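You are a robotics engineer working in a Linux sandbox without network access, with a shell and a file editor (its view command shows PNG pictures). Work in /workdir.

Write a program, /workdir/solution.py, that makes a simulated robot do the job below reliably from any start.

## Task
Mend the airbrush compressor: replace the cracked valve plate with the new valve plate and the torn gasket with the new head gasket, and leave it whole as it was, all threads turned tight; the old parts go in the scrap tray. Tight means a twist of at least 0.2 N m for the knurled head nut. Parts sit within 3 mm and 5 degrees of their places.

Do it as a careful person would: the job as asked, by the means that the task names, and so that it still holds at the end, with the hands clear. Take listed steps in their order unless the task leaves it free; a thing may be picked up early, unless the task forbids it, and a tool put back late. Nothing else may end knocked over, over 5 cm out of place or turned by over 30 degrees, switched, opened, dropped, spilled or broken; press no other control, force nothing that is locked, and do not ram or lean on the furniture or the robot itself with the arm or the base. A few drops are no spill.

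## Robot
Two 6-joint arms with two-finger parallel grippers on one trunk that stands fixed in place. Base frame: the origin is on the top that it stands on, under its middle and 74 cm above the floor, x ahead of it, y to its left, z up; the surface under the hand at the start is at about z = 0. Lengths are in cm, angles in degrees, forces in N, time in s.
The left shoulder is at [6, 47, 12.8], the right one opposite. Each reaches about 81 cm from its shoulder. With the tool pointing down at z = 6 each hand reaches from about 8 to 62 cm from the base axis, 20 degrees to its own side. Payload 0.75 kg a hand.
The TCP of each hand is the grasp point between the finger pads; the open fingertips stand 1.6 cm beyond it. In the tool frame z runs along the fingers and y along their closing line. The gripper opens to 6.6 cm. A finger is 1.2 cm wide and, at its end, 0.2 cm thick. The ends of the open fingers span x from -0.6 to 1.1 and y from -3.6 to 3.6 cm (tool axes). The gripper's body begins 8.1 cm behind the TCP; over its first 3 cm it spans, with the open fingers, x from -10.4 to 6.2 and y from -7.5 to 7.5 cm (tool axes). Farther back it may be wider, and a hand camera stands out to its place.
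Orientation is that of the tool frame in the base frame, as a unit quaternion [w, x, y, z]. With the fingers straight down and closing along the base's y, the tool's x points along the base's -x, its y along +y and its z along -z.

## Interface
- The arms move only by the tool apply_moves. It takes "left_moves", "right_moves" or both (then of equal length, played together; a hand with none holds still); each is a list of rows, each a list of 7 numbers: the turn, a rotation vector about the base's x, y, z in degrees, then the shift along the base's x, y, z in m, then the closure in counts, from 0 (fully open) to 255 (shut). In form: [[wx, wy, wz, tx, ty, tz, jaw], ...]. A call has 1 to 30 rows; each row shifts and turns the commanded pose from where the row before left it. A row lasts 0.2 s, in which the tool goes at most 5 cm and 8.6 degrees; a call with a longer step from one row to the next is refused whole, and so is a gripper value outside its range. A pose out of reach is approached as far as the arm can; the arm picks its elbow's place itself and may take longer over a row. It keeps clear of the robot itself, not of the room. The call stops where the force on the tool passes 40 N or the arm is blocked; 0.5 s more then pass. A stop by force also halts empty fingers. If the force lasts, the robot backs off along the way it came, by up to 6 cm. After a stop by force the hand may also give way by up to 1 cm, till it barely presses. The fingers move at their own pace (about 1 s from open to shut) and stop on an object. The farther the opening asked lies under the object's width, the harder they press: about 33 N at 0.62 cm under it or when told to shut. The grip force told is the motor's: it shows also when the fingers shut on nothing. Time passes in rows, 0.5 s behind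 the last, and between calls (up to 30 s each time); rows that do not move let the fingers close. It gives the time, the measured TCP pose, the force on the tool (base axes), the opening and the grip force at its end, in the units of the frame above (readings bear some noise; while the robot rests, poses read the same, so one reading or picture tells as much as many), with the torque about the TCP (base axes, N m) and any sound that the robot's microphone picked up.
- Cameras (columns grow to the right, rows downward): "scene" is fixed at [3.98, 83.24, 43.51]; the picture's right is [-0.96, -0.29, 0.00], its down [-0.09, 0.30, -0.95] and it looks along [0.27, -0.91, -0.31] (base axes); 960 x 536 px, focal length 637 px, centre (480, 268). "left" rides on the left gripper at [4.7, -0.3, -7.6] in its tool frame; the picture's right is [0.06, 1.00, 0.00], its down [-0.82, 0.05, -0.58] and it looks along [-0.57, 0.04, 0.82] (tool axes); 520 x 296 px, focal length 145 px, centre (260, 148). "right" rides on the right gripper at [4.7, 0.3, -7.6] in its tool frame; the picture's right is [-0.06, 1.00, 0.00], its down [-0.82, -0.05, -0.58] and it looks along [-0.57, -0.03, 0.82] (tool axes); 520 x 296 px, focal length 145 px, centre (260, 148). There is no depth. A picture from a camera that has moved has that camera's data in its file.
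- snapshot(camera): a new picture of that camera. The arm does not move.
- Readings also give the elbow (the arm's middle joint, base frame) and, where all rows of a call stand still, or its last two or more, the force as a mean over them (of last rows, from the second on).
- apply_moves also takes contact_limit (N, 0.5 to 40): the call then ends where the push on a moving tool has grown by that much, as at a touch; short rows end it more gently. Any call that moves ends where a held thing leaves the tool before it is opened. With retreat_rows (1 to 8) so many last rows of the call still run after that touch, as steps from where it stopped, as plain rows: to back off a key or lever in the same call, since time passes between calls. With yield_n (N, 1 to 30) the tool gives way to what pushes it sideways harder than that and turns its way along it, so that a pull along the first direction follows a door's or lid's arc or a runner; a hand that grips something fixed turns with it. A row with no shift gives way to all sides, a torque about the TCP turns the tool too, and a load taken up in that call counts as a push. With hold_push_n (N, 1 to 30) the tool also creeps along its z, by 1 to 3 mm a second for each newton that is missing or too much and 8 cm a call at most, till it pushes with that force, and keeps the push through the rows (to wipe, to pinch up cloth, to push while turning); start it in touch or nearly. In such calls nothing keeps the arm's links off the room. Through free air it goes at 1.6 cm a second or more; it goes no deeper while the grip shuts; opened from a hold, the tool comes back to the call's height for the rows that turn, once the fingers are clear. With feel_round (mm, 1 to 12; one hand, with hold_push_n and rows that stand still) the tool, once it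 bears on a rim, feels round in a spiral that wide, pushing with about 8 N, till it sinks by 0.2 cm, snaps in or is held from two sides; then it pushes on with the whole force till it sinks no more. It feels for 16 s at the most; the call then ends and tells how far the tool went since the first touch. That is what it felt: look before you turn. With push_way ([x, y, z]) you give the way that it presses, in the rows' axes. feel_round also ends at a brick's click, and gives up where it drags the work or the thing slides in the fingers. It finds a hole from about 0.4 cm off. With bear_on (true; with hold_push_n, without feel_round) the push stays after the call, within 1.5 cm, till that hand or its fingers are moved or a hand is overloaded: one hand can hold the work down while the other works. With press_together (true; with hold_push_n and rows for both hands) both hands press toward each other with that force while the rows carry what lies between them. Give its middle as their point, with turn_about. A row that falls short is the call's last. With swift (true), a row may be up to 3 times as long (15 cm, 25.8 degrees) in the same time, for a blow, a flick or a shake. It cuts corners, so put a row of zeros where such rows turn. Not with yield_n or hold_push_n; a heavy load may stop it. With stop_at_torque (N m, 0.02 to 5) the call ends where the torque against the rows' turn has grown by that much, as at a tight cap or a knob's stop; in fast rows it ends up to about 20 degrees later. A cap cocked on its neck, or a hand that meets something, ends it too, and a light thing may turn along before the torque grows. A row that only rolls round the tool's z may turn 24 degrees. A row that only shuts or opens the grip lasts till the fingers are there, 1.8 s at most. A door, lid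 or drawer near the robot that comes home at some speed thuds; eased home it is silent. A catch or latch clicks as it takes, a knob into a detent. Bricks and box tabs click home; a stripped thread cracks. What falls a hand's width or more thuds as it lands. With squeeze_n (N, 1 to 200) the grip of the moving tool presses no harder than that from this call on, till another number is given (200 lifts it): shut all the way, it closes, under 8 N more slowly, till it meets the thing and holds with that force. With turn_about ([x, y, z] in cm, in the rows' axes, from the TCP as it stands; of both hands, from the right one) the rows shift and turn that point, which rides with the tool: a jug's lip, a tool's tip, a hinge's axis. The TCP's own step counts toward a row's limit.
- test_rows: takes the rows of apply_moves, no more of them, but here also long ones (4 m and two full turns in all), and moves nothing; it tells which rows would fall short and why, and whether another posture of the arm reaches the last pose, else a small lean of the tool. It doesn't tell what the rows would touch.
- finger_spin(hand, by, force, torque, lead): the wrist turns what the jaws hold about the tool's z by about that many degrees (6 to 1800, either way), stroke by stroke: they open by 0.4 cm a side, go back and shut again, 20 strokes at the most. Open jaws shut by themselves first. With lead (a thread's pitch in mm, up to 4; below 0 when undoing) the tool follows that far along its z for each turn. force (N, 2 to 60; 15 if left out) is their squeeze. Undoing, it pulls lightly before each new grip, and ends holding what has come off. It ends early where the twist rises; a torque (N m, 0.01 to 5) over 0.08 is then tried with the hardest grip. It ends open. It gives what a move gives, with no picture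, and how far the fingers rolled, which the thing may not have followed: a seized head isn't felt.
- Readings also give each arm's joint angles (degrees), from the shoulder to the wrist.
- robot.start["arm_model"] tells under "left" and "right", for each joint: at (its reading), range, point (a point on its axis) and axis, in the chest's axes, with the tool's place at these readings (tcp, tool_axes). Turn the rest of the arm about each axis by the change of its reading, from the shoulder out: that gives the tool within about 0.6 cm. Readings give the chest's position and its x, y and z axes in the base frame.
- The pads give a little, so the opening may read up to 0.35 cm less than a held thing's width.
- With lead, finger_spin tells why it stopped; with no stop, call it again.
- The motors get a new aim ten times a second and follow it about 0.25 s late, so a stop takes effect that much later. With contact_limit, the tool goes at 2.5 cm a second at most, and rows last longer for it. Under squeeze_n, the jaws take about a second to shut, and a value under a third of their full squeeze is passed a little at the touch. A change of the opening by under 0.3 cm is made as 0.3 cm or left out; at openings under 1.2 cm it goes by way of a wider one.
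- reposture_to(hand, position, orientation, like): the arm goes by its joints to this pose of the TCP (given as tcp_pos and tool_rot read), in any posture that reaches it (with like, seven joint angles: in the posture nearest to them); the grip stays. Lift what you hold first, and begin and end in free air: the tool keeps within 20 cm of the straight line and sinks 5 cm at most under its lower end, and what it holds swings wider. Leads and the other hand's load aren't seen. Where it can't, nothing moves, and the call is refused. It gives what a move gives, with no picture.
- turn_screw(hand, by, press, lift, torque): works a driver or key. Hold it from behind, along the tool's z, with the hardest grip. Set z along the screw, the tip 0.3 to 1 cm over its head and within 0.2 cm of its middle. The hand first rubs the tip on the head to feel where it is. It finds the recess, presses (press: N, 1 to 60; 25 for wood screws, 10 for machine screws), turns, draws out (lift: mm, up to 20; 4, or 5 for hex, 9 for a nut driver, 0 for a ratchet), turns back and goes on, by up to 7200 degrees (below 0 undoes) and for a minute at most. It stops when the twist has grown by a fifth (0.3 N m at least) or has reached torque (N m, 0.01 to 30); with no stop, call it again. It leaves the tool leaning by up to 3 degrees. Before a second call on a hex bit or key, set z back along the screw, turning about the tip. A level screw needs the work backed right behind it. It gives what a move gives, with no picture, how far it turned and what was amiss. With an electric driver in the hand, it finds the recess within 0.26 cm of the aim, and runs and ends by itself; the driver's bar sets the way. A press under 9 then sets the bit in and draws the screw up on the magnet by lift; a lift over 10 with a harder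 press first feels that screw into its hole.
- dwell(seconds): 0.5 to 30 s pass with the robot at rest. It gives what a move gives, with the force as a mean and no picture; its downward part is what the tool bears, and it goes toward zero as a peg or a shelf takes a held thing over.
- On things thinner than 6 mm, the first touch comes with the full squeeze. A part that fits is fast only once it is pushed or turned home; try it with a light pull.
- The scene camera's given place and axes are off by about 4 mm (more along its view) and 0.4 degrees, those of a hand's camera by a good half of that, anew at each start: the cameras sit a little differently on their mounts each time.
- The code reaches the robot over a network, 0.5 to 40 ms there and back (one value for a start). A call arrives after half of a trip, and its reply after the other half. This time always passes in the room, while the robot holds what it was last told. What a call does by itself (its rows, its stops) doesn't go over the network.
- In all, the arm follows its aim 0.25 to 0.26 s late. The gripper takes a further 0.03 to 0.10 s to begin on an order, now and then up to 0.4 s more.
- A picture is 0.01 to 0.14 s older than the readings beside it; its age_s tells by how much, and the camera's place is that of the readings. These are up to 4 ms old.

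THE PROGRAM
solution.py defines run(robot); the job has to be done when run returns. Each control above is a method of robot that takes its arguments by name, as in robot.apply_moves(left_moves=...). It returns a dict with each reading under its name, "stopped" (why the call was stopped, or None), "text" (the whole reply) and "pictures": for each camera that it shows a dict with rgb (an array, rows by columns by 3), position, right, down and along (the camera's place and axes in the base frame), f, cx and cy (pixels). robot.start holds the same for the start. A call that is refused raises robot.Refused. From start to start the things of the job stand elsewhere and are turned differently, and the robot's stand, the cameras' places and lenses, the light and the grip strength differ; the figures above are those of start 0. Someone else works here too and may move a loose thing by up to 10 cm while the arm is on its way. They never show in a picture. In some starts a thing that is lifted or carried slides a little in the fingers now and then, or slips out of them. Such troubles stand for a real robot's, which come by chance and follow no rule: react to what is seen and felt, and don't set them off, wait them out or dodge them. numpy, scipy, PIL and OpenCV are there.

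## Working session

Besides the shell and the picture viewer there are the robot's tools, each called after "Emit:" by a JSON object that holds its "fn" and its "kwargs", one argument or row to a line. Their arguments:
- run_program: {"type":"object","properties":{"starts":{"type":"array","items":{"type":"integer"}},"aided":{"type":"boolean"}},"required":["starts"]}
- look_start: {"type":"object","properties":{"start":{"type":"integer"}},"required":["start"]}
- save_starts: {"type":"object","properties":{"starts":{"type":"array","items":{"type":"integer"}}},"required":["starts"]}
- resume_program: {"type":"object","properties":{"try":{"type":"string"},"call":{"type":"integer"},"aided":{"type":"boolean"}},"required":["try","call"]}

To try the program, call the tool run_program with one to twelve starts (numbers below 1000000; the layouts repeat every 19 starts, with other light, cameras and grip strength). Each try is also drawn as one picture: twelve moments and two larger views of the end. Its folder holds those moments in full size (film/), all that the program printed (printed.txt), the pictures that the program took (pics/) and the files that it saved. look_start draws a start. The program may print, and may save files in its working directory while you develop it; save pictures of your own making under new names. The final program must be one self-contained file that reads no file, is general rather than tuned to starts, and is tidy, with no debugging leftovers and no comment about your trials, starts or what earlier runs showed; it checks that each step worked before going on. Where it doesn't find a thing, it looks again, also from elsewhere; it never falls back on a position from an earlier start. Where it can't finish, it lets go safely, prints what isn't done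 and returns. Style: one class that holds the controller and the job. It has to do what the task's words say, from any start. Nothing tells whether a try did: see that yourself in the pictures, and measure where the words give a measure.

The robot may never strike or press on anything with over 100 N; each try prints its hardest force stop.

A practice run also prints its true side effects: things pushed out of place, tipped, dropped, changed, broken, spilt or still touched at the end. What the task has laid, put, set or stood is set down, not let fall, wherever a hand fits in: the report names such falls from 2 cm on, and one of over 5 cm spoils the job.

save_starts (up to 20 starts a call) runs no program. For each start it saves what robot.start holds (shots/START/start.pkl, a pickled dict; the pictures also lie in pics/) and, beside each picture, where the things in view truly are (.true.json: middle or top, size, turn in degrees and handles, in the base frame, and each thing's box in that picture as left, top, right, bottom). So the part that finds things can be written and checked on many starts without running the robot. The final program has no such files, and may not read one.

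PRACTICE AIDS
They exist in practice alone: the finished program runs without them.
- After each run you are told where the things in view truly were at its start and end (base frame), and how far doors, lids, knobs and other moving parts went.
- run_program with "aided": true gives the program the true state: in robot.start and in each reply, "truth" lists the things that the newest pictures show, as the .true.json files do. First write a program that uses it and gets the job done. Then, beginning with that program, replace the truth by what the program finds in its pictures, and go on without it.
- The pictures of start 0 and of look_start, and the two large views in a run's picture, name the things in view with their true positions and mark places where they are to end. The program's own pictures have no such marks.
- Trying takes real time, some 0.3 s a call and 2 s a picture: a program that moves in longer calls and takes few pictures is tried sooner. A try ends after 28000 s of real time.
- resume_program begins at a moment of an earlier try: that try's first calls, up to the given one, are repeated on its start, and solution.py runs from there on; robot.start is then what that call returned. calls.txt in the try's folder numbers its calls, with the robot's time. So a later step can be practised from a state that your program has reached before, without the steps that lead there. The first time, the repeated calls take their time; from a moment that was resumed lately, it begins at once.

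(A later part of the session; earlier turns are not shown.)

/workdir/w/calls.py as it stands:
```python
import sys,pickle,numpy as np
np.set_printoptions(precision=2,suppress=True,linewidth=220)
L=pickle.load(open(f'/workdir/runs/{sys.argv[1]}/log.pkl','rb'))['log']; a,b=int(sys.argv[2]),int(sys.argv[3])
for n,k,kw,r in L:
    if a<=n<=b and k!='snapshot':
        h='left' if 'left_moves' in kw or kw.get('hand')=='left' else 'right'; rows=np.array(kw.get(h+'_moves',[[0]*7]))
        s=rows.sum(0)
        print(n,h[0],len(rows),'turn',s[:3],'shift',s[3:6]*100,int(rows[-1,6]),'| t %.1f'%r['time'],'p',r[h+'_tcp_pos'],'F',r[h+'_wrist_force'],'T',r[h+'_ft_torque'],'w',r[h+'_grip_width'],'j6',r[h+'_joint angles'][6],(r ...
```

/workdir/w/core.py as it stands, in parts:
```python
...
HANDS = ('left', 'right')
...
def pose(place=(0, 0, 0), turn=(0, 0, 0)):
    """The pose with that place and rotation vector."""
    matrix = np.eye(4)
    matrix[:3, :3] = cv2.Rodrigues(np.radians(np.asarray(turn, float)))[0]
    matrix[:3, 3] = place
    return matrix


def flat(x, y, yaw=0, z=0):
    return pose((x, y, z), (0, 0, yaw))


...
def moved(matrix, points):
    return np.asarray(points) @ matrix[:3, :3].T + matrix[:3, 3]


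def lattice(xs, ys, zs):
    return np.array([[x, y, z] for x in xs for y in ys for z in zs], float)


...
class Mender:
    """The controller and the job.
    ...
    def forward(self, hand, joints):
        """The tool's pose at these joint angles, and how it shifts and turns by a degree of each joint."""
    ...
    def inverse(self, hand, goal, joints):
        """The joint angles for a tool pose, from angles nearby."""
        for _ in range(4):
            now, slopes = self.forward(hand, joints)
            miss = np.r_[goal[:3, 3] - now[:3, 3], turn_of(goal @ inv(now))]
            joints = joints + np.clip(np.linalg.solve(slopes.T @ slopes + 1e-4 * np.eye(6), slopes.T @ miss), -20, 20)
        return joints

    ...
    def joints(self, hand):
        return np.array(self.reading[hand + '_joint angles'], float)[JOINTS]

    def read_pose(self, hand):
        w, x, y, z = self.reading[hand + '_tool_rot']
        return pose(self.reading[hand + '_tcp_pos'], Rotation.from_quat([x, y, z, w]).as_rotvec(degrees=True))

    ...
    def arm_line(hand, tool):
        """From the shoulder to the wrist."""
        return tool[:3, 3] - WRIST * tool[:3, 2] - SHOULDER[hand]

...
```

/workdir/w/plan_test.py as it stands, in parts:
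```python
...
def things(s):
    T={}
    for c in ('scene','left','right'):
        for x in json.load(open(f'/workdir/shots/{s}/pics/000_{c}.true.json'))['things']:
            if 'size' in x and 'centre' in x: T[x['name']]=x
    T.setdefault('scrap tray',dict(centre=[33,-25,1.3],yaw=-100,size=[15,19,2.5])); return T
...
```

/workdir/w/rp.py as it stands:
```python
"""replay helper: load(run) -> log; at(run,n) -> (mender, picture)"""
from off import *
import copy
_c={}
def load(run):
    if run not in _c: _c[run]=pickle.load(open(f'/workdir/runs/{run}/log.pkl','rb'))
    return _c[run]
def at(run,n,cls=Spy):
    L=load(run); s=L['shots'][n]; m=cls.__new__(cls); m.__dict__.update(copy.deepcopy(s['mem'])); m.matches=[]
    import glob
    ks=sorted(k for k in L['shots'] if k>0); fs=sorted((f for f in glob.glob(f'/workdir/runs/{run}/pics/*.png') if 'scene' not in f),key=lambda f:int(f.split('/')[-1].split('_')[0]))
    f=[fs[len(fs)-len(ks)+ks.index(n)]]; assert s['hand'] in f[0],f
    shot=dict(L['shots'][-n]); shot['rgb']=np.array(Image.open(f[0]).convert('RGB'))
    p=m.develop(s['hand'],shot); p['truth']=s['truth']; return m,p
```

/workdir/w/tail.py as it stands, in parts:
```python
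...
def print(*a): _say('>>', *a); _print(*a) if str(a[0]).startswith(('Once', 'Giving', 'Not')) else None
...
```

```bash
cd /workdir/w; cat > lag.py <<'E'
from rp import *
def seq(run):
    L=load(run); shots={n:s for n,s in L['shots'].items() if n>0}
    m=Mender.__new__(Mender); m.__dict__.update(copy.deepcopy(shots[min(shots)]['mem'])); aim={h:None for h in HANDS}; out=[]; prev={h:None for h in HANDS}
    for n,k,kw,r in L['log']:
        if n in shots:
            aim={h:shots[n]['mem']['aim'][h].copy() for h in HANDS}
        if k=='reposture_to': aim[kw['hand']]=None; prev[kw['hand']]=None
        if k!='apply_moves': continue
        h='left' if 'left_moves' in kw else 'right'
        if r['stopped'] or 'short' in r['text']: aim[h]=None; prev[h]=None
        if aim[h] is None: continue
        for row in kw[h+'_moves']: aim[h]=pose(aim[h][:3,3]+100*np.array(row[3:6]),row[:3])@pose(-aim[h][:3,3])@aim[h]
        m.reading=r; q=m.joints(h); fix=m.forward(h,q)[0]@inv(m.read_pose(h))
        qc=q
        for _ in range(4): qc=m.inverse(h,fix@aim[h],qc)
        out.append(dict(n=n,h=h,q=q,qc=qc,prev=prev[h],reach=norm(m.arm_line(h,m.read_pose(h))),F=r[h+'_wrist_force'],p=r[h+'_tcp_pos'],rows=len(kw[h+'_moves']),jaw=kw[h+'_moves'][-1][6])); prev[h]=(q,qc)
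    return m,out
if __name__=='__main__':
    m,S=seq(sys.argv[1])
    for s in S:
        if int(sys.argv[2])<=s['n']<=int(sys.argv[3]) and s['prev']: print(s['n'],s['h'][0],'R %.1f'%s['reach'],'dcmd',s['qc']-s['prev'][1],'dq',s['q']-s['prev'][0],'lag',s['q']-s['qc'],'z',s['p'][2])
E
python3 lag.py 024_start32 41 60; python3 lag.py 023_start3 41 62; python3 - <<'E'
import pickle
s=pickle.load(open('/workdir/shots/0/start.pkl','rb')); print(s['arm_model']['left'])
E
```

```text
41 r R 59.4 dcmd [ 0.05 -0.24  2.37  0.1  -1.23 -0.17] dq [ 0.2  0.   2.  -0.1 -1.   0.2] lag [-0.1   1.   -0.48 -0.23  0.4  -0.03] z 22.94
42 r R 59.3 dcmd [-0.07  0.73  0.4   0.12  0.29 -0.25] dq [ 0.   0.4  1.2  0.1 -0.1  0. ] lag [-0.03  0.68  0.32 -0.24  0.01  0.23] z 21.83
43 r R 59.3 dcmd [-0.33  1.04 -1.    0.06  0.83 -0.41] dq [ 0.   0.7  0.   0.5  0.7 -0.3] lag [ 0.29  0.34  1.32  0.2  -0.12  0.33] z 21.12
44 r R 59.4 dcmd [-0.13  0.69 -0.95  0.13  0.26 -0.39] dq [-0.1  1.  -1.5  0.1  0.5 -0.2] lag [0.32 0.65 0.77 0.17 0.12 0.52] z 20.94
45 r R 59.4 dcmd [-0.14 -0.39  0.99 -0.06 -0.74  0.1 ] dq [-0.3  0.   0.   0.  -0.5 -0.2] lag [ 0.17  1.04 -0.22  0.23  0.36  0.22] z 20.95
46 r R 59.2 dcmd [ 0.47 -0.46  1.23 -0.05 -0.6   0.41] dq [ 0.   0.   1.9  0.  -1.   0. ] lag [-0.3   1.5   0.45  0.27 -0.03 -0.19] z 20.0
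48 r R 59.2 dcmd [ 0.2   0.89 -0.81 -0.35  1.13  0.08] dq [ 0.3  0.   0.1 -0.7  0.8  0.1] lag [-0.2   0.61  1.36 -0.08 -0.36 -0.17] z 19.89
49 r R 59.5 dcmd [ 0.07  1.6  -2.24  0.1   1.63  0.14] dq [ 0.   1.2 -2.1  0.2  1.7  0. ] lag [-0.28  0.2   1.5   0.02 -0.29 -0.31] z 19.77
50 r R 59.5 dcmd [ 0.07  0.86 -0.86  0.01  0.46 -0.02] dq [ 0.1  0.9 -0.8  0.   0.3  0. ] lag [-0.25  0.24  1.56  0.01 -0.45 -0.29] z 19.32
51 r R 59.5 dcmd [-0.01 -0.37  0.97 -0.01 -0.64 -0.01] dq [ 0.   0.   0.1  0.  -0.5  0. ] lag [-0.25  0.61  0.69  0.03 -0.31 -0.28] z 19.25
52 r R 59.3 dcmd [-0.01 -0.78  1.81 -0.   -0.97 -0.01] dq [ 0.   0.   1.8  0.  -0.9  0. ] lag [-0.23  1.39  0.67  0.03 -0.24 -0.27] z 18.35
53 r R 59.3 dcmd [-0.03  0.24 -1.19 -0.01  0.99 -0.03] dq [0.  0.  0.  0.  0.5 0. ] lag [-0.2   1.15  1.87  0.04 -0.72 -0.25] z 18.35
54 r R 59.5 dcmd [-0.47  0.98 -2.71  0.11  1.65 -0.46] dq [ 0.   0.  -2.2  0.1  1.5  0. ] lag [ 0.27  0.17  2.38  0.03 -0.87  0.22] z 19.44
55 r R 59.6 dcmd [-0.06 -0.36  1.42  0.06 -1.08 -0.05] dq [ 0.   0.   0.   0.  -0.6  0. ] lag [ 0.32  0.53  0.96 -0.02 -0.39  0.27] z 19.47
56 r R 59.3 dcmd [-0.1  -0.94  2.6  -0.04 -1.71 -0.07] dq [-0.2  0.   2.6  0.  -1.7 -0.1] lag [ 0.22  1.47  0.96  0.02 -0.39  0.25] z 18.16
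57 r R 59.5 dcmd [ 0.5   0.55 -2.1  -0.04  1.65  0.49] dq [ 0.   0.  -1.5  0.   1.5  0. ] lag [-0.28  0.92  1.56  0.06 -0.54 -0.25] z 18.91
58 r R 59.5 dcmd [ 0.11  0.01 -0.05 -0.14  0.03  0.06] dq [ 0.2  0.   0.  -0.1  0.1  0. ] lag [-0.19  0.91  1.61  0.09 -0.47 -0.31] z 18.89
59 r R 59.5 dcmd [  -0.03    0.05   -0.24    0.13    0.14 -178.28] dq [   0.     0.4   -0.9    0.1    0.4 -177.5] lag [-0.16  1.26  0.95  0.07 -0.21  0.47] z 18.95
60 r R 59.5 dcmd [   0.03    0.17   -0.28   -0.16    0.24 -136.65] dq [   0.     0.     0.2   -0.1   -0.1 -136.6] lag [-0.19  1.08  1.43  0.12 -0.55  0.52] z 18.91
41 l R 54.6 dcmd [-0.31 -0.77  2.44  0.12 -2.08 -0.41] dq [-0.2 -0.3  1.7  0.  -1.4 -0.4] lag [ 0.25  2.33 -0.64 -0.19  0.74  0.14] z 21.13
42 l R 54.1 dcmd [-0.08 -0.42  1.4   0.05 -1.21  0.25] dq [-0.1 -0.9  2.1  0.2 -1.8  0. ] lag [ 0.23  1.85  0.06 -0.04  0.15 -0.12] z 20.82
43 l R 54.1 dcmd [-0.05 -0.14  0.44 -0.01 -0.61  0.1 ] dq [ 0.  -0.1  0.3  0.  -0.5  0. ] lag [ 0.29  1.88 -0.08 -0.04  0.26 -0.22] z 20.67
44 l R 54.0 dcmd [ 0.03  0.01  0.38 -0.02 -0.29  0.23] dq [ 0.   0.   0.3  0.  -0.2  0. ] lag [ 0.26  1.87 -0.16 -0.02  0.35 -0.44] z 20.57
45 l R 53.9 dcmd [ 0.01 -0.01  0.36 -0.02 -0.29  0.12] dq [ 0.  -0.1  0.5  0.  -0.5  0.3] lag [ 0.25  1.78 -0.01 -0.    0.14 -0.26] z 20.42
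47 l R 53.4 dcmd [-0.13 -0.08  1.83  0.09 -1.62 -0.03] dq [-0.1 -0.1  2.1  0.  -1.8  0.1] lag [ 0.28  1.77  0.26 -0.09 -0.05 -0.13] z 19.44
48 l R 53.3 dcmd [ 0.01  0.01  0.56 -0.02 -0.65  0.  ] dq [ 0.  -0.1  0.2  0.  -0.5  0. ] lag [ 0.27  1.65 -0.1  -0.07  0.1  -0.13] z 19.32
49 l R 53.0 dcmd [ 0.05  0.26  0.34 -0.01 -0.26  0.06] dq [ 0.   0.   1.1  0.  -0.8  0. ] lag [ 0.22  1.39  0.67 -0.06 -0.44 -0.2 ] z 18.78
50 l R 53.0 dcmd [ 0.04  0.18  0.01  0.   -0.19 -0.07] dq [0. 0. 0. 0. 0. 0.] lag [ 0.18  1.21  0.65 -0.06 -0.25 -0.12] z 18.78
51 l R 53.0 dcmd [ 0.04  0.14  0.08 -0.03 -0.2   0.04] dq [ 0.   0.   0.   0.  -0.3  0. ] lag [ 0.14  1.07  0.57 -0.04 -0.34 -0.16] z 18.79
52 l R 52.9 dcmd [ 0.01  0.01  0.31 -0.   -0.32  0.01] dq [ 0.   0.   0.4  0.  -0.4  0. ] lag [ 0.14  1.06  0.66 -0.04 -0.42 -0.17] z 18.6
53 l R 52.9 dcmd [ 0.   -0.1   0.15 -0.06 -0.06  0.01] dq [0.  0.  0.  0.1 0.  0. ] lag [ 0.13  1.16  0.51  0.12 -0.36 -0.17] z 18.6
54 l R 52.9 dcmd [  0.03   0.05  -0.21  -0.01   0.23 178.39] dq [  0.1   0.   -0.1  -0.1   0.6 178.2] lag [ 0.2   1.11  0.62  0.04  0.   -0.36] z 18.63
55 l R 53.0 dcmd [ -0.02  -0.    -0.05  -0.03  -0.05 136.64] dq [  0.1   0.   -0.1  -0.1  -0.6 136.7] lag [ 0.32  1.11  0.57 -0.03 -0.55 -0.3 ] z 18.7
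56 l R 53.0 dcmd [ 0.01 -0.01  0.06  0.14  0.03 -0.05] dq [0.  0.  0.  0.1 0.7 0.1] lag [ 0.3   1.12  0.51 -0.07  0.12 -0.15] z 18.72
57 l R 53.0 dcmd [  -0.05    0.06   -0.05   -0.08    0.01 -314.87] dq [  -0.1    0.     0.     0.    -0.2 -314. ] lag [ 0.26  1.06  0.56  0.01 -0.09  0.72] z 18.74
58 l R 53.0 dcmd [ 0.06 -0.04  0.06 -0.08 -0.02 -0.13] dq [ 0.   0.   0.   0.   0.1 -0.8] lag [0.2  1.11 0.5  0.09 0.03 0.05] z 18.74
59 l R 53.0 dcmd [  0.02  -0.02  -0.3    0.04   0.3  315.08] dq [  0.   -0.1  -0.1   0.   -0.1 314.1] lag [ 0.17  1.03  0.7   0.05 -0.37 -0.93] z 18.79
60 l R 53.0 dcmd [-0.03 -0.09  0.15  0.08 -0.19 -0.  ] dq [0.  0.  0.  0.  0.  0.6] lag [ 0.21  1.12  0.55 -0.03 -0.18 -0.33] z 18.79
61 l R 53.1 dcmd [   0.03    0.01    0.04   -0.04   -0.12 -314.99] dq [   0.     0.    -0.2   -0.1    0.4 -313.9] lag [ 0.18  1.11  0.32 -0.09  0.35  0.76] z 18.92
62 l R 53.1 dcmd [-0.02  0.02 -0.05 -0.06  0.09  0.01] dq [ 0.   0.   0.   0.2  0.  -0.8] lag [ 0.2   1.09  0.37  0.17  0.26 -0.05] z 18.91
{'at': [60.14, 24.81, 0.01, 31.01, 0.03, 125.39, 59.85], 'range': [[-175.0, 175.0], [-104.0, 70.0], [0.0, 0.0], [2.0, 178.0], [-175.0, 175.0], [-105.0, 126.0], [-175.0, 175.0]], 'point': [[6.0, 47.0, -4.8], [6.0, 47.0, 0.0], [6.0, 47.0, 0.0], [14.96, 31.39, 24.73], [23.2, 17.04, 35.97], [27.32, 9.87, 41.58], [27.21, 10.06, 31.11]], 'axis': [[0.0, 0.0, -1.0], [0.8672, 0.4979, 0.0], [0.0, 0.0, 0.0], [0.8672, 0.4979, 0.0], [-0.412, 0.7175, -0.5617], [0.8673, 0.4977, -0.0004], [0.0109, -0.0182, 0.9998]], 'slides': [False, False, False, False, False, False, False], 'tcp': [27.11, 10.23, 21.61], 'tool_axes': [[-0.9999, 0.0045, 0.0102], [0.0046, 0.9998, 0.0182], [-0.0101, 0.0182, -0.9998]]}
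```

```bash
cd /workdir/w; python3 - <<'E'
import pickle
L=pickle.load(open('/workdir/runs/024_start32/log.pkl','rb'))
for n,k,kw,r in L['log']:
    if n in (87,88,89,146,): print(n,r['text'][:900],'\n')
for n in (47,100,106,121,154):
    print(n,[(t['name'][:12],t['centre'],t['yaw'],t['tilt']) for t in L['shots'][n]['truth'] if 'nut' in t['name'] or 'compr' in t['name']])
E
python3 calls.py 024_start32 139 150 | cut -c1-210; grep -l "left the tool" ../runs/02[0-3]*/trace.txt; grep -h -B3 "left the tool" ../runs/02[0-3]*/trace.txt | cut -c1-170
```

```text
87 time: 154.8
left_tcp_pos: [30.45, 43.93, 27.86]
left_tool_rot: [0.008, 0.062, 0.998, -0.003]
left_wrist_force: [-0.2, 1.1, -0.1]
left_mean force: [0.2, 0.49, 0.17]
left_ft_torque: [0.03, 0.02, -0.01]
left_grip_width: 6.6
left_finger_force: 0.1
left_joint angles: [7.0, -21.1, 0.0, 101.7, 0.3, 98.5, -0.1]
left_elbow: [0.83, 47.58, 42.9]
right_tcp_pos: [38.63, -2.01, 19.63]
right_tool_rot: [-0.021, 0.79, 0.61, 0.05]
right_wrist_force: [3.3, 3.9, 1.8]
right_mean force: [3.08, 3.71, 1.87]
right_ft_torque: [-0.08, 0.14, 0.02]
right_grip_width: 2.38
right_finger_force: 16.3
right_joint angles: [53.8, 42.7, 0.0, 30.5, 0.7, 100.7, 158.6]
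right_elbow: [20.6, -27.01, 30.8]
right joints allow a turn about the tool's z of: [10.0, -330.0]
chest position: [-0.0, -0.0, 12.79]
chest axes: [[1.0, 0.0, 0.0], [0.0, 1.0, 0.0], [0.0, 0.0, 1.0]] 

88 time: 157.2
left_tcp_pos: [30.45, 43.93, 27.86]
left_tool_rot: [0.008, 0.062, 0.998, -0.003]
left_wrist_force: [0.4, -0.3, 0.4]
left_ft_torque: [-0.03, 0.04, -0.09]
left_grip_width: 6.6
left_finger_force: 0.1
left_joint angles: [7.0, -21.1, 0.0, 101.7, 0.3, 98.5, -0.1]
left_elbow: [0.83, 47.58, 42.9]
right_tcp_pos: [37.27, -1.95, 19.55]
right_tool_rot: [0.028, -0.503, 0.864, 0.025]
right_wrist_force: [1.4, 0.6, 0.0]
right_ft_torque: [0.06, -0.03, 0.07]
right_grip_width: 0.0
right_finger_force: 1.0
right_joint angles: [54.8, 42.6, 0.0, 30.7, 1.3, 102.6, -5.4]
right_elbow: [20.21, -26.8, 30.91]
right joints allow a turn about the tool's z of: [180.0, -170.0]
chest position: [-0.0, -0.0, 12.79]
chest axes: [[1.0, 0.0, 0.0], [0.0, 1.0, 0.0], [0.0, 0.0, 1.0]]
stopped in row 8 (right hand): the held thing left the tool; the commanded pose is now the measured one 

89 time: 158.6
left_tcp_pos: [30.45, 43.92, 27.86]
left_tool_rot: [0.008, 0.062, 0.998, -0.003]
left_wrist_force: [0.0, 1.1, 0.1]
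left_mean force: [-0.04, 0.63, -0.01]
left_ft_torque: [-0.01, 0.01, -0.04]
left_grip_width: 6.6
left_finger_force: 0.1
left_joint angles: [7.0, -21.1, 0.0, 101.7, 0.3, 98.5, -0.1]
left_elbow: [0.83, 47.58, 42.9]
right_tcp_pos: [37.26, -2.0, 19.55]
right_tool_rot: [0.026, -0.502, 0.864, 0.024]
right_wrist_force: [-6.6, -8.7, -4.7]
right_mean force: [-5.1, -7.41, -3.65]
right_ft_torque: [0.07, -0.06, 0.06]
right_grip_width: 3.6
right_finger_force: 0.0
right_joint angles: [54.8, 42.6, 0.0, 30.7, 1.3, 102.9, -5.3]
right_elbow: [20.2, -26.82, 30.8]
right joints allow a turn about the tool's z of: [180.0, -170.0]
chest position: [-0.0, -0.0, 12.79]
chest axes: [[1.0, 0.0, 0.0], [0.0, 1.0, 0.0], [0.0, 0.0, 1.0]] 

146 time: 245.5
left_tcp_pos: [39.66, 1.42, 18.43]
left_tool_rot: [0.079, 0.616, 0.783, -0.017]
left_wrist_force: [6.6, -9.4, 7.5]
left_ft_torque: [0.02, 0.12, 0.08]
left_grip_width: 0.0
left_finger_force: 18.2
left_joint angles: [53.7, 41.1, 0.0, 36.0, -0.5, 93.7, -22.8]
left_elbow: [20.31, 27.49, 31.5]
right_tcp_pos: [29.6, -44.36, 28.17]
right_tool_rot: [-0.007, -0.064, 0.998, 0.005]
right_wrist_force: [1.0, 0.0, 1.0]
right_ft_torque: [-0.03, 0.01, -0.01]
right_grip_width: 3.43
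right_finger_force: 0.0
right_joint angles: [5.9, -21.6, 0.0, 101.5, 0.6, 100.9, -1.3]
right_elbow: [0.5, -47.61, 42.91]
left joints allow a turn about the tool's z of: [150.0, -190.0]
chest position: [-0.0, -0.0, 12.79]
chest axes: [[1.0, 0.0, 0.0001], [0.0, 1.0, 0.0], [-0.0001, 0.0, 1.0]]
stopped in row 8 (left hand): the held thing left the tool; the commanded pose is now the measured one 

47 [('airbrush com', [36.9, -4.4, 9.5], -96.0, 0), ('knurled head', [38.7, -1.5, 18.1], -96.0, 0), ('knurled head', [38.1, -7.7, 18.1], -96.0, 0), ('compressor l', [60.6, -6.6, 13.3], -94.0, 0)]
100 [('airbrush com', [36.0, -2.6, 9.5], -107.0, 0), ('knurled head', [38.4, -0.1, 18.7], -79.0, 0), ('knurled head', [36.5, -6.0, 18.1], -107.0, 0), ('compressor l', [60.6, -6.6, 13.3], -94.0, 0)]
106 [('airbrush com', [36.0, -2.6, 9.5], -107.0, 0), ('knurled head', [38.4, -0.1, 18.7], -79.0, 0), ('knurled head', [36.5, -6.0, 18.1], -107.0, 0), ('compressor l', [60.6, -6.6, 13.3], -94.0, 0)]
121 [('airbrush com', [36.0, -2.6, 9.5], -107.0, 0), ('knurled head', [38.4, -0.1, 18.7], -75.0, 0), ('knurled head', [36.5, -6.0, 18.1], -107.0, 0), ('compressor l', [60.6, -6.6, 13.3], -94.0, 0)]
154 [('airbrush com', [37.6, -2.5, 9.5], -114.0, 0), ('knurled head', [40.3, -0.3, 18.7], 121.0, 0), ('knurled head', [37.7, -5.9, 18.1], -114.0, 0), ('compressor l', [60.6, -6.6, 13.3], -94.0, 0)]
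139 l 2 turn [-0.03  0.05  0.3 ] shift [ 0.    0.03 -0.46] 93 | t 224.6 p [38.11, -0.54, 18.43] F [4.9, -8.1, 2.9] T [0.1, 0.0, 0.07] w 4.19 j6 -159.4  
140 l 1 turn [0. 0. 0.] shift [0. 0. 0.] 255 | t 226.0 p [38.18, -0.5, 18.33] F [5.4, -8.8, 5.3] T [0.11, 0.07, 0.0] w 2.38 j6 -159.4  
141 l 30 turn [-20.8   33.88 173.81] shift [-0.01  0.01  0.05] 255 | t 232.6 p [38.12, -0.33, 18.91] F [-8.3, 11.2, -5.3] T [-0.04, -0.12, -0.11] w 2.34 j6 18.3  
142 l 23 turn [-15.95  25.97 133.26] shift [0.   0.01 0.04] 255 | t 237.9 p [38.19, -0.51, 18.43] F [7.7, -9.2, 3.3] T [0.04, 0.13, -0.08] w 2.31 j6 155.2  
143 l 1 turn [0. 0. 0.] shift [0. 0. 0.] 116 | t 238.8 p [38.2, -0.51, 18.23] F [3.7, -5.7, 1.2] T [0.02, 0.03, -0.1] w 3.6 j6 155.3  
144 l 14 turn [  36.72  -59.84 -307.08] shift [0. 0. 0.] 116 | t 242.1 p [38.25, -0.5, 18.34] F [1.2, -2.9, -0.5] T [-0.02, -0.04, 0.06] w 3.6 j6 -158.7  
145 l 1 turn [0. 0. 0.] shift [0. 0. 0.] 255 | t 243.5 p [38.13, -0.41, 18.52] F [0.5, -0.9, -0.2] T [0.09, 0.09, 0.03] w 2.44 j6 -159.3  
146 l 14 turn [-36.71  59.87 307.07] shift [-0.01  0.02  0.09] 255 | t 245.5 p [39.66, 1.42, 18.43] F [6.6, -9.4, 7.5] T [0.02, 0.12, 0.08] w 0.0 j6 -22.8 stopped in row 8 (left hand): the held thing left the t
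147 l 1 turn [0. 0. 0.] shift [0. 0. 0.] 116 | t 246.7 p [39.64, 1.5, 18.41] F [-2.4, 3.0, -0.8] T [-0.06, -0.1, 0.1] w 3.6 j6 -23.3  
148 l 14 turn [  37.77  -46.72 -309.22] shift [0. 0. 0.] 116 | t 248.6 p [42.02, 2.74, 19.2] F [15.4, -8.7, 9.2] T [-0.11, 0.23, 0.32] w 3.5 j6 -174.2  
149 l 1 turn [0. 0. 0.] shift [0. 0. 0.] 255 | t 250.5 p [40.18, 1.86, 18.94] F [6.9, -6.8, 8.8] T [0.07, 0.08, 0.07] w 0.0 j6 -175.2  
150 l 3 turn [0. 0. 0.] shift [0. 0. 0.] 255 | t 251.6 p [40.18, 1.86, 18.94] F [6.0, -5.6, 7.6] T [0.04, 0.08, 0.03] w 0.0 j6 -175.2  
../runs/020_start1/trace.txt
../runs/020_start14/trace.txt
../runs/020_start15/trace.txt
../runs/020_start18/trace.txt
../runs/020_start4/trace.txt
../runs/021_start10/trace.txt
../runs/021_start11/trace.txt
../runs/022_start12/trace.txt
../runs/023_start10/trace.txt
STEP 7 scrap the torn gasket call 435 time 556.7
 route torn gasket scrap right scrap lean 5 to [ 35.2  -28.33   0.4 ] -90 cpu 0.0
  travel 436 right [ 27.34 -12.68  24.     0.     0.     0.  ] miss [ 0.15 -0.47 -0.11] [ 0.15 -0.09 -0.31]
REPLY 438 stopped in row 13 (right hand): the held thing left the tool; the commanded pose is now the measured one []
--
  shut 957 first nut 2.5 10.0
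>> stroke None -165.0 [-0.09, 0.07, 0.11] 18.838517542526937
  shut 961 first nut 2.52 9.9
REPLY 962 stopped in row 15 (right hand): the held thing left the tool; the commanded pose is now the measured one []
>> stroke stopped in row 15 (right hand): the held thing left the tool; the commanded pose is now the measured one -152.2 [0.02, -0.1, -0.09] 19.171558041357635
--
  shut 603 valve plate 4.91 33.0
  lift 606 calls 3 True [-0.14  0.09  1.38] F [-0.6, -0.5, -5.3]
  sight 607 valve plate left True 0.72 1 chg [ 0.02  0.03 -0.05  0.3  -0.32  0.16] ERR [ 0.44 -0.07  0.06] true [27.0, 31.3, 3.4] yaw -76.0 tilt 1
REPLY 608 stopped in row 7 (left hand): the held thing left the tool; the commanded pose is now the measured one []
--
  sight 95 compressor  True 0.64 1 chg [-0.01 -0.    0.    0.    0.   -0.  ] off [-0.14 -0.35  1.48]
  lower 100 calls 5 until 0.00 got -0.21 miss [ 0.01 -0.04] [ 0.73  0.47 -0.14] F [4.5, -7.5, 3.1]
  shut 101 first nut 2.3 33.3
REPLY 104 stopped in row 2 (left hand): the held thing left the tool; the commanded pose is now the measured one ['heard: thud']
--
  sight 281 compressor  True 0.68 1 chg [ 0.01 -0.02  0.    0.    0.   -0.01] off [ 0.02 -0.03 -0.04]
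  lower 287 calls 6 until 0.00 got -0.01 miss [-0.02  0.04] [ 0.02 -0.21 -0.13] F [6.8, 9.1, 2.5]
  shut 288 head cover 5.48 33.1
REPLY 290 stopped in row 2 (right hand): the held thing left the tool; the commanded pose is now the measured one []
--
REPLY 1272 stopped in row 28 (left hand): the torque grew by the amount asked; the commanded pose is now the measured one []
>> stroke stopped in row 28 (left hand): the torque grew by the amount asked; the commanded pose is now the measured one 2305.8 0.04467855767355085 18.984116721152883
  shut 1275 second nut 2.1 32.5
REPLY 1287 stopped in row 1 (left hand): the held thing left the tool; the commanded pose is now the measured one []
--
>> stroke None 2195.3 0.099791072440097 18.641502542268004
>> stroke None 2304.9 0.3389444516690508 18.642594234052726
  shut 965 first nut 2.44 33.0
REPLY 1010 stopped in row 1 (left hand): the held thing left the tool; the commanded pose is now the measured one []
--
  shut 1085 second nut 2.3 32.8
  lift 1089 calls 4 True [0.05 0.01 1.93] F [0.3, 0.8, -4.3]
  sight 1090 second nut right True 0.69 7 chg [ 0.06  0.    0.    0.    0.01 -0.  ] ERR [-0.1  -0.01  0.09] true [20.8, -16.1, 2.6] yaw -4.0 tilt 1
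REPLY 1091 stopped in row 6 (right hand): the held thing left the tool; the commanded pose is now the measured one []
--
>> stroke None 2084.7999999999997 0.11 19.031618251566172
>> stroke None 2194.3999999999996 0.28897334373187755 19.000793675610247
  shut 1201 second nut 2.46 33.1
REPLY 1236 stopped in row 1 (right hand): the held thing left the tool; the commanded pose is now the measured one []
--
  lower 215 calls 8 until 0.00 got 0.28 miss [-0.09  0.31] [0.02 0.13 0.02] F [-2.8, 5.6, -4.2]
  settle 216 calls 1 [-0.09  0.31] [-0.06  0.1 ] dz 0.71
  shut 218 first sleeve 0.53 33.5
REPLY 219 stopped in row 8 (left hand): the held thing left the tool; the commanded pose is now the measured one []
--
    ~~~~~~~~~~~~~~^^^^^^^^^^^^^^^^
  File "solution.py", line 753, in travel
    raise LookupError(f'the {hand} arm did not arrive ({stopped})')
LookupError: the left arm did not arrive (stopped in row 8 (left hand): the held thing left the tool; the commanded pose is now the measured one)
--
  shut 806 head cover 5.49 32.7
  lift 810 calls 4 True [ 0.02 -0.07  1.44] F [3.3, -0.8, -2.8]
  sight 811 head cover left True 0.82 1 chg [ 0.02  0.   -0.03 -0.26  0.12 -0.25] ERR [-0.04  0.02 -0.07] true [40.8, 21.3, 2.0] yaw -36.0 tilt 1
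REPLY 812 stopped in row 6 (left hand): the held thing left the tool; the commanded pose is now the measured one []
```

```bash
cd /workdir/w; python3 - <<'E'
from plan_test import *
for k in range(19):
    T=things(k); o=[]
    for n,t in T.items():
        if any(w in n for w in ('leaflet','board','cloth','tray')) or k==0:
            c=moved(flat(*t['centre'][:2],t['yaw']),lattice((-.5,.5),(-.5,.5),(0,))*t['size'])
            o.append('%s x %.0f..%.0f y %.0f..%.0f top %.1f'%(n[-8:],c[:,0].min(),c[:,0].max(),c[:,1].min(),c[:,1].max(),t['centre'][2]+t['size'][2]/2))
    print(k,' | '.join(o))
E
grep -h "^DROP" ../runs/024_*/trace.txt | grep -v home | cut -d' ' -f4- | sort | cut -c1-150; grep -h "Giving" ../runs/024_*/trace.txt
```

```text
0 mpressor x 17..39 y -13..19 top 19.0 | ve plate x 26..32 y 23..32 top 2.4 | d gasket x 35..42 y 22..32 top 2.1 | der head x 26..33 y -2..8 top 15.3 | ad cover x 25..33 y -2..8 top 16.5 | r sleeve x 28..29 y -1..1 top 17.5 | head nut x 27..30 y -2..1 top 18.8 | ve plate x 26..33 y -2..8 top 12.6 | n gasket x 25..33 y -3..8 top 13.1 | es board x 24..43 y 20..35 top 1.6 | rap tray x 24..47 y -40..-19 top 2.5 |  leaflet x 53..72 y -21..21 top 26.6
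1 rap tray x 24..43 y -36..-20 top 2.5 | es board x 23..43 y 20..36 top 1.6 |  leaflet x 53..73 y -24..18 top 26.6
2 rap tray x 20..42 y -38..-19 top 2.5 | es board x 23..43 y 19..33 top 1.6 |  leaflet x 51..71 y -23..19 top 26.6
3 es board x 18..36 y 19..33 top 1.6 | rap tray x 15..36 y -37..-19 top 2.5 |  leaflet x 46..68 y -24..19 top 26.6
4 rap tray x 20..40 y -40..-24 top 2.5 | es board x 23..43 y 12..29 top 1.6
5 rap tray x 24..46 y -39..-20 top 2.5 | es board x 25..44 y 20..35 top 1.6
6 rap tray x 18..39 y -42..-24 top 2.5 |  leaflet x 48..68 y -26..17 top 26.6 | es board x 20..38 y 16..30 top 1.6
7 es board x 23..42 y 30..43 top 1.6 | rap tray x 22..44 y -34..-16 top 2.5
8 es board x 22..43 y 19..36 top 1.6 | rap tray x 24..45 y -38..-21 top 2.5 |  leaflet x 53..73 y -24..18 top 26.6
9 es board x 25..43 y 23..37 top 1.6 | rap tray x 23..45 y -34..-15 top 2.5
10 es board x 25..43 y 30..44 top 1.6 | rap tray x 22..44 y -34..-16 top 2.5
11 rap tray x 21..42 y -39..-21 top 2.5 | es board x 24..44 y 19..36 top 1.6
12 es board x 22..43 y 19..36 top 1.6 | rap tray x 24..47 y -41..-20 top 2.5
13 rap tray x 23..45 y -42..-23 top 2.5 |  leaflet x 50..72 y -28..15 top 26.6 | es board x 23..42 y 12..28 top 1.6
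14 rap tray x 24..45 y -43..-25 top 2.5 | es board x 24..43 y 15..30 top 1.6
15 es board x 21..42 y 24..41 top 1.6 | rap tray x 20..43 y -35..-14 top 2.5 |  leaflet x 51..71 y -16..26 top 26.6
16 es board x 19..38 y 19..34 top 1.6 | rap tray x 18..42 y -41..-19 top 2.5 |  leaflet x 46..66 y -22..21 top 26.6
17 rap tray x 24..43 y -33..-17 top 2.5 | es board x 23..42 y 24..39 top 1.6 |  leaflet x 51..73 y -16..27 top 26.6
18 es board x 25..43 y 26..39 top 1.6 | rap tray x 19..43 y -35..-13 top 2.5 |  leaflet x 52..73 y -15..27 top 26.6
cylinder head | ODD from [ 13.7  -13.71  11.41] to [ -6.41 -30.83   2.6 ] tilt 90 yaw -78.0 [8.5, 3.3, 2.6]
cylinder head | ODD from [-13.02   5.43  18.31] to [-19.97   8.44   1.5 ] tilt 10 yaw -80.0 [21.3, 22.9, 1.5]
cylinder head | ODD from [-4.39 -1.12 21.37] to [-18.18 -14.39   2.3 ] tilt 31 yaw -42.0 [7.0, 15.0, 2.3]
cylinder head | plain from [-11.46  -8.56  18.53] to [-16.14 -13.41   1.1 ] tilt 0 yaw -83.0 [17.4, 20.0, 1.1]
cylinder head | plain from [-13.82  11.     2.02] to [-13.49  11.54   1.1 ] tilt 0 yaw -138.0 [41.5, 19.7, 1.1]
cylinder head | plain from [-17.32   3.86  13.31] to [-24.61   5.78   1.1 ] tilt 0 yaw -30.0 [14.2, 25.7, 1.1]
cylinder head | plain from [20.82 -3.79 12.04] to [23.44 -3.69  1.1 ] tilt 0 yaw -124.0 [7.7, -21.6, 1.1]
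first nut | ODD from [-0.18 -7.48 20.75] to [  7.03 -11.66   1.5 ] tilt 0 yaw 25.0 [17.7, 2.6, 1.5]
first nut | ODD from [-7.23 -8.87 17.99] to [ -8.61 -13.69   1.2 ] tilt 90 yaw -164.0 [15.5, 17.6, 1.2]
first nut | ODD from [-8.63 -0.62 20.78] to [-2.61 -2.61 17.  ] tilt 169 yaw 45.0 [27.8, 6.5, 17.0]
first nut | UNSEEN from [-3.08  0.29 21.32]
first nut | plain from [ -9.95 -16.77   3.12] to [-11.92 -14.95   0.7 ] tilt 0 yaw -80.0 [20.7, 17.5, 0.7]
first nut | plain from [ 11.57 -15.12   0.62] to [ 11.87 -14.93   0.7 ] tilt 0 yaw -79.0 [22.7, -16.3, 0.7]
first nut | plain from [-11.8  -14.76   2.17] to [-12.1  -14.89   0.7 ] tilt 0 yaw -70.0 [21.0, 17.7, 0.7]
first nut | plain from [-14.05 -10.27   0.56] to [-14.3  -10.33   0.7 ] tilt 0 yaw -110.0 [19.6, 17.2, 0.7]
first nut | plain from [-17.52  -9.06   0.6 ] to [-18.03  -9.51   0.7 ] tilt 0 yaw -75.0 [11.4, 17.2, 0.7]
first nut | plain from [-20.44   3.14   1.09] to [-20.07   2.74   0.7 ] tilt 2 yaw -90.0 [16.5, 19.4, 0.7]
first nut | plain from [-3.05  0.18 20.69] to [-0.98 26.21  0.7 ] tilt 0 yaw -170.0 [50.9, 19.0, 0.7]
first nut | plain from [-5.1  -9.14 15.97] to [  4.17 -17.12   0.7 ] tilt 0 yaw -32.0 [14.7, 8.4, 0.7]
first nut | plain from [20.68  1.21  0.98] to [20.13  1.48  0.7 ] tilt 0 yaw -128.0 [13.9, -21.5, 0.7]
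first sleeve | ODD from [ -6.39 -16.82   2.02] to [ -8.07 -17.92   0.7 ] tilt 90 yaw -178.0 [21.1, 18.9, 0.7]
first sleeve | ODD from [ 11.49 -15.25   1.31] to [ 10.06 -14.58   0.7 ] tilt 90 yaw -31.0 [23.2, -14.6, 0.7]
first sleeve | ODD from [ 9.11 -3.35 17.6 ] to [ 10.49 -12.12   0.6 ] tilt 180 yaw -55.0 [23.7, -7.7, 0.6]
first sleeve | ODD from [-13.37 -18.06   2.72] to [-13.98 -18.55   0.7 ] tilt 90 yaw 147.0 [11.7, 23.6, 0.7]
first sleeve | ODD from [-3.19  0.06 21.2 ] to [-12.65 -17.07   0.7 ] tilt 90 yaw 43.0 [5.5, 1.3, 0.7]
first sleeve | ODD from [-3.42 -2.13 21.06] to [-1.61 -6.53  0.7 ] tilt 90 yaw 158.0 [21.7, 4.3, 0.7]
first sleeve | UNSEEN from [ -4.08 -26.47  10.17]
first sleeve | plain from [-7.   -4.39 20.57] to [ -4.06 -26.43   0.6 ] tilt 0 yaw -102.0 [0.9, 13.3, 0.6]
head cover | ODD from [-0.18 -0.1  20.91] to [-0.42 -0.21 19.1 ] tilt 29 yaw -121.0 [23.2, -3.1, 19.1]
head cover | ODD from [-21.45  -1.07   9.78] to [-19.05  -3.8    1.  ] tilt 167 yaw -130.0 [15.9, 20.8, 1.0]
head cover | UNSEEN from [ 0.27  0.03 20.14]
head cover | plain from [ -6.97 -14.86   9.86] to [ -7.11 -14.9    0.6 ] tilt 0 yaw -50.0 [12.8, 12.1, 0.6]
head cover | plain from [-0.01 13.65 11.49] to [-0.58 14.59  0.6 ] tilt 0 yaw 12.0 [39.0, 19.6, 0.6]
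head cover | plain from [-12.9  -12.89   4.08] to [-11.72 -13.82   0.6 ] tilt 0 yaw -53.0 [15.4, 16.0, 0.6]
head cover | plain from [-21.94  -1.33   3.82] to [-22.15  -1.6    0.6 ] tilt 0 yaw -51.0 [11.9, 18.3, 0.6]
head cover | plain from [-22.18  -1.33   6.1 ] to [-22.39  -1.88   0.6 ] tilt 0 yaw -50.0 [11.7, 18.4, 0.6]
head cover | plain from [29.49 -2.3   1.54] to [29.61 -2.04  0.6 ] tilt 0 yaw -124.0 [7.2, -23.7, 0.6]
head cover | plain from [29.52 -2.25  1.72] to [29.51 -2.58  0.6 ] tilt 0 yaw -124.0 [7.2, -23.3, 0.6]
head gasket | ODD from [ 0.04 -0.05 19.52] to [-0.28  0.12 13.4 ] tilt 0 yaw -33.0 [31.2, 7.4, 13.4]
head gasket | ODD from [ 0.09  0.27 19.69] to [ 6.63 14.11  2.5 ] tilt 180 yaw 177.0 [33.7, -14.4, 2.5]
head gasket | ODD from [ 0.14  0.02 20.22] to [-0.89 -1.14 23.5 ] tilt 1 yaw -62.0 [27.4, 8.7, 23.5]
head gasket | ODD from [-11.   -19.02   4.87] to [-14.45 -13.63   0.7 ] tilt 5 yaw -68.0 [26.4, 9.7, 0.7]
head gasket | ODD from [-12.01  24.29   2.57] to [-12.04  23.97   1.9 ] tilt 0 yaw -106.0 [38.4, 26.3, 1.9]
head gasket | ODD from [-14.09  17.07   8.08] to [-16.36  20.59   1.9 ] tilt 0 yaw -91.0 [38.7, 29.9, 1.9]
head gasket | ODD from [-17.49 -11.72  11.54] to [-19.66 -10.28   1.9 ] tilt 0 yaw -98.0 [37.3, 19.2, 1.9]
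head gasket | ODD from [-29.26   2.62   2.63] to [-29.36   2.67   1.9 ] tilt 0 yaw -101.0 [37.1, 26.7, 1.9]
head gasket | ODD from [-7.73 -0.67 20.76] to [-23.36  -0.01   0.7 ] tilt 176 yaw 54.0 [35.4, 16.3, 0.7]
head gasket | ODD from [-8.79 -3.39 21.13] to [-14.88  -4.47   0.7 ] tilt 4 yaw -116.0 [36.1, 16.5, 0.7]
second nut | ODD from [ 10.57 -15.59   1.91] to [-30.88  28.95  25.7 ] tilt 11 yaw -29.0 [30.4, 44.1, 25.7]
second nut | ODD from [ 3.06 -0.   20.51] to [23.26 19.83  1.6 ] tilt 0 yaw -9.0 [28.7, -31.3, 1.6]
second nut | ODD from [-17.51  -8.98   2.98] to [-18.14 -10.78   1.2 ] tilt 90 yaw -28.0 [10.2, 16.7, 1.2]
second nut | ODD from [-19.97  -2.06   2.28] to [-21.37  -1.53   1.3 ] tilt 86 yaw -8.0 [12.8, 17.9, 1.3]
second nut | ODD from [10.3  -1.42 18.1 ] to [23.86  1.97  1.2 ] tilt 90 yaw 85.0 [19.3, -19.0, 1.2]
second nut | ODD from [20.77  2.85  3.86] to [-43.32 -10.15  26.1 ] tilt 12 yaw -44.0 [30.0, 44.3, 26.1]
second nut | UNSEEN from [31.31 -1.53  4.77]
second nut | plain from [ 5.85 -4.92 20.48] to [38.35 -1.98  0.7 ] tilt 0 yaw -106.0 [33.1, -43.9, 0.7]
second nut | plain from [-14.32 -10.68   0.57] to [-13.16  -9.77   0.7 ] tilt 0 yaw -96.0 [20.2, 21.7, 0.7]
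second nut | plain from [19.52  6.04  0.53] to [19.2  6.3  0.7] tilt 0 yaw -123.0 [18.5, -23.2, 0.7]
second nut | plain from [21.13  1.53  1.1 ] to [20.36  1.59  0.7 ] tilt 0 yaw -109.0 [15.5, -18.3, 0.7]
second nut | plain from [25.85 -8.38  2.2 ] to [26.24 -8.5   0.7 ] tilt 0 yaw -119.0 [20.8, -23.6, 0.7]
second sleeve | ODD from [  5.84 -21.38   1.96] to [  3.39 -18.33   0.7 ] tilt 90 yaw -14.0 [14.4, -12.1, 0.7]
second sleeve | ODD from [ 2.97  0.07 19.77] to [-3.26 -0.56 16.9 ] tilt 0 yaw -63.0 [26.2, 8.4, 16.9]
second sleeve | ODD from [ 3.2  -0.1  20.57] to [28.91  1.77  0.7 ] tilt 90 yaw 147.0 [16.2, -22.7, 0.7]
second sleeve | ODD from [-19.84   5.66   2.88] to [-3.43 -0.01 16.9 ] tilt 0 yaw -37.0 [28.5, 9.1, 16.9]
second sleeve | ODD from [19.95  2.79  2.89] to [-3.64  0.06 16.9 ] tilt 0 yaw -138.0 [25.1, -0.5, 16.9]
second sleeve | ODD from [20.78  2.82  7.01] to [16.56  4.19  0.7 ] tilt 90 yaw -114.0 [22.2, -16.8, 0.7]
second sleeve | plain from [ -6.93 -20.57   1.67] to [ -7.01 -20.39   0.6 ] tilt 0 yaw -110.0 [9.0, 17.0, 0.6]
second sleeve | plain from [ -7.1  -20.74   1.29] to [ -7.37 -20.66   0.6 ] tilt 0 yaw -104.0 [8.7, 17.6, 0.6]
second sleeve | plain from [18.64 -6.64  6.27] to [18.36 -7.25  0.6 ] tilt 0 yaw -100.0 [25.0, -16.9, 0.6]
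second sleeve | plain from [18.79 -6.67  2.17] to [18.31 -6.54  0.6 ] tilt 0 yaw -91.0 [25.7, -17.1, 0.6]
torn gasket | ODD from [ 0.42 -3.92 20.77] to [ 0.37  0.03 18.2 ] tilt 11 yaw -98.0 [28.4, 7.3, 18.2]
valve plate | ODD from [ 0.01  0.04 20.66] to [ 0.18 -0.01 19.4 ] tilt 0 yaw -97.0 [28.4, 7.5, 19.4]
valve plate | ODD from [ 0.09  0.12 20.93] to [-1.53 10.01  1.7 ] tilt 15 yaw -35.0 [35.7, 16.3, 1.7]
valve plate | ODD from [ 0.28  0.01 20.54] to [ 0.01 -0.53 19.4 ] tilt 0 yaw -63.0 [27.8, 5.5, 19.4]
valve plate | ODD from [-0.22 -0.06 21.37] to [  6.39 -16.     1.2 ] tilt 161 yaw 155.0 [14.5, 5.6, 1.2]
valve plate | ODD from [-12.3  -20.65   4.6 ] to [-17.29 -19.28   2.  ] tilt 0 yaw -97.0 [28.1, 20.6, 2.0]
valve plate | ODD from [-16.69  15.7    7.19] to [-19.52  18.53   2.  ] tilt 0 yaw -106.0 [29.5, 28.8, 2.0]
valve plate | ODD from [-17.47  -6.88  12.72] to [-23.35  -9.75   1.5 ] tilt 12 yaw -80.0 [27.1, 21.4, 1.5]
valve plate | ODD from [-23.44  -6.08   8.86] to [-27.63  -6.73   2.  ] tilt 0 yaw -101.0 [27.7, 28.4, 2.0]
valve plate | ODD from [-9.54 -6.11 21.12] to [-13.51  -7.41   0.8 ] tilt 5 yaw -134.0 [27.9, 14.5, 0.8]
valve plate | plain from [ -8.51 -23.32   4.63] to [-14.38 -19.93   0.4 ] tilt 0 yaw -80.0 [20.1, 10.2, 0.4]
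>> Giving up: the first nut is nowhere to be seen.
>> Giving up: the second nut is nowhere to be seen.
>> Giving up: the second sleeve is nowhere to be seen.
>> Giving up: the first nut is nowhere to be seen.
>> Giving up: the head cover is nowhere to be seen.
>> Giving up: the first sleeve is nowhere to be seen.
>> Giving up: the first nut is nowhere to be seen.
>> Giving up: neither hand can bring the head cover to its place.
>> Giving up: the torn gasket is nowhere to be seen.
>> Giving up: neither hand can bring the cylinder head to its place.
```

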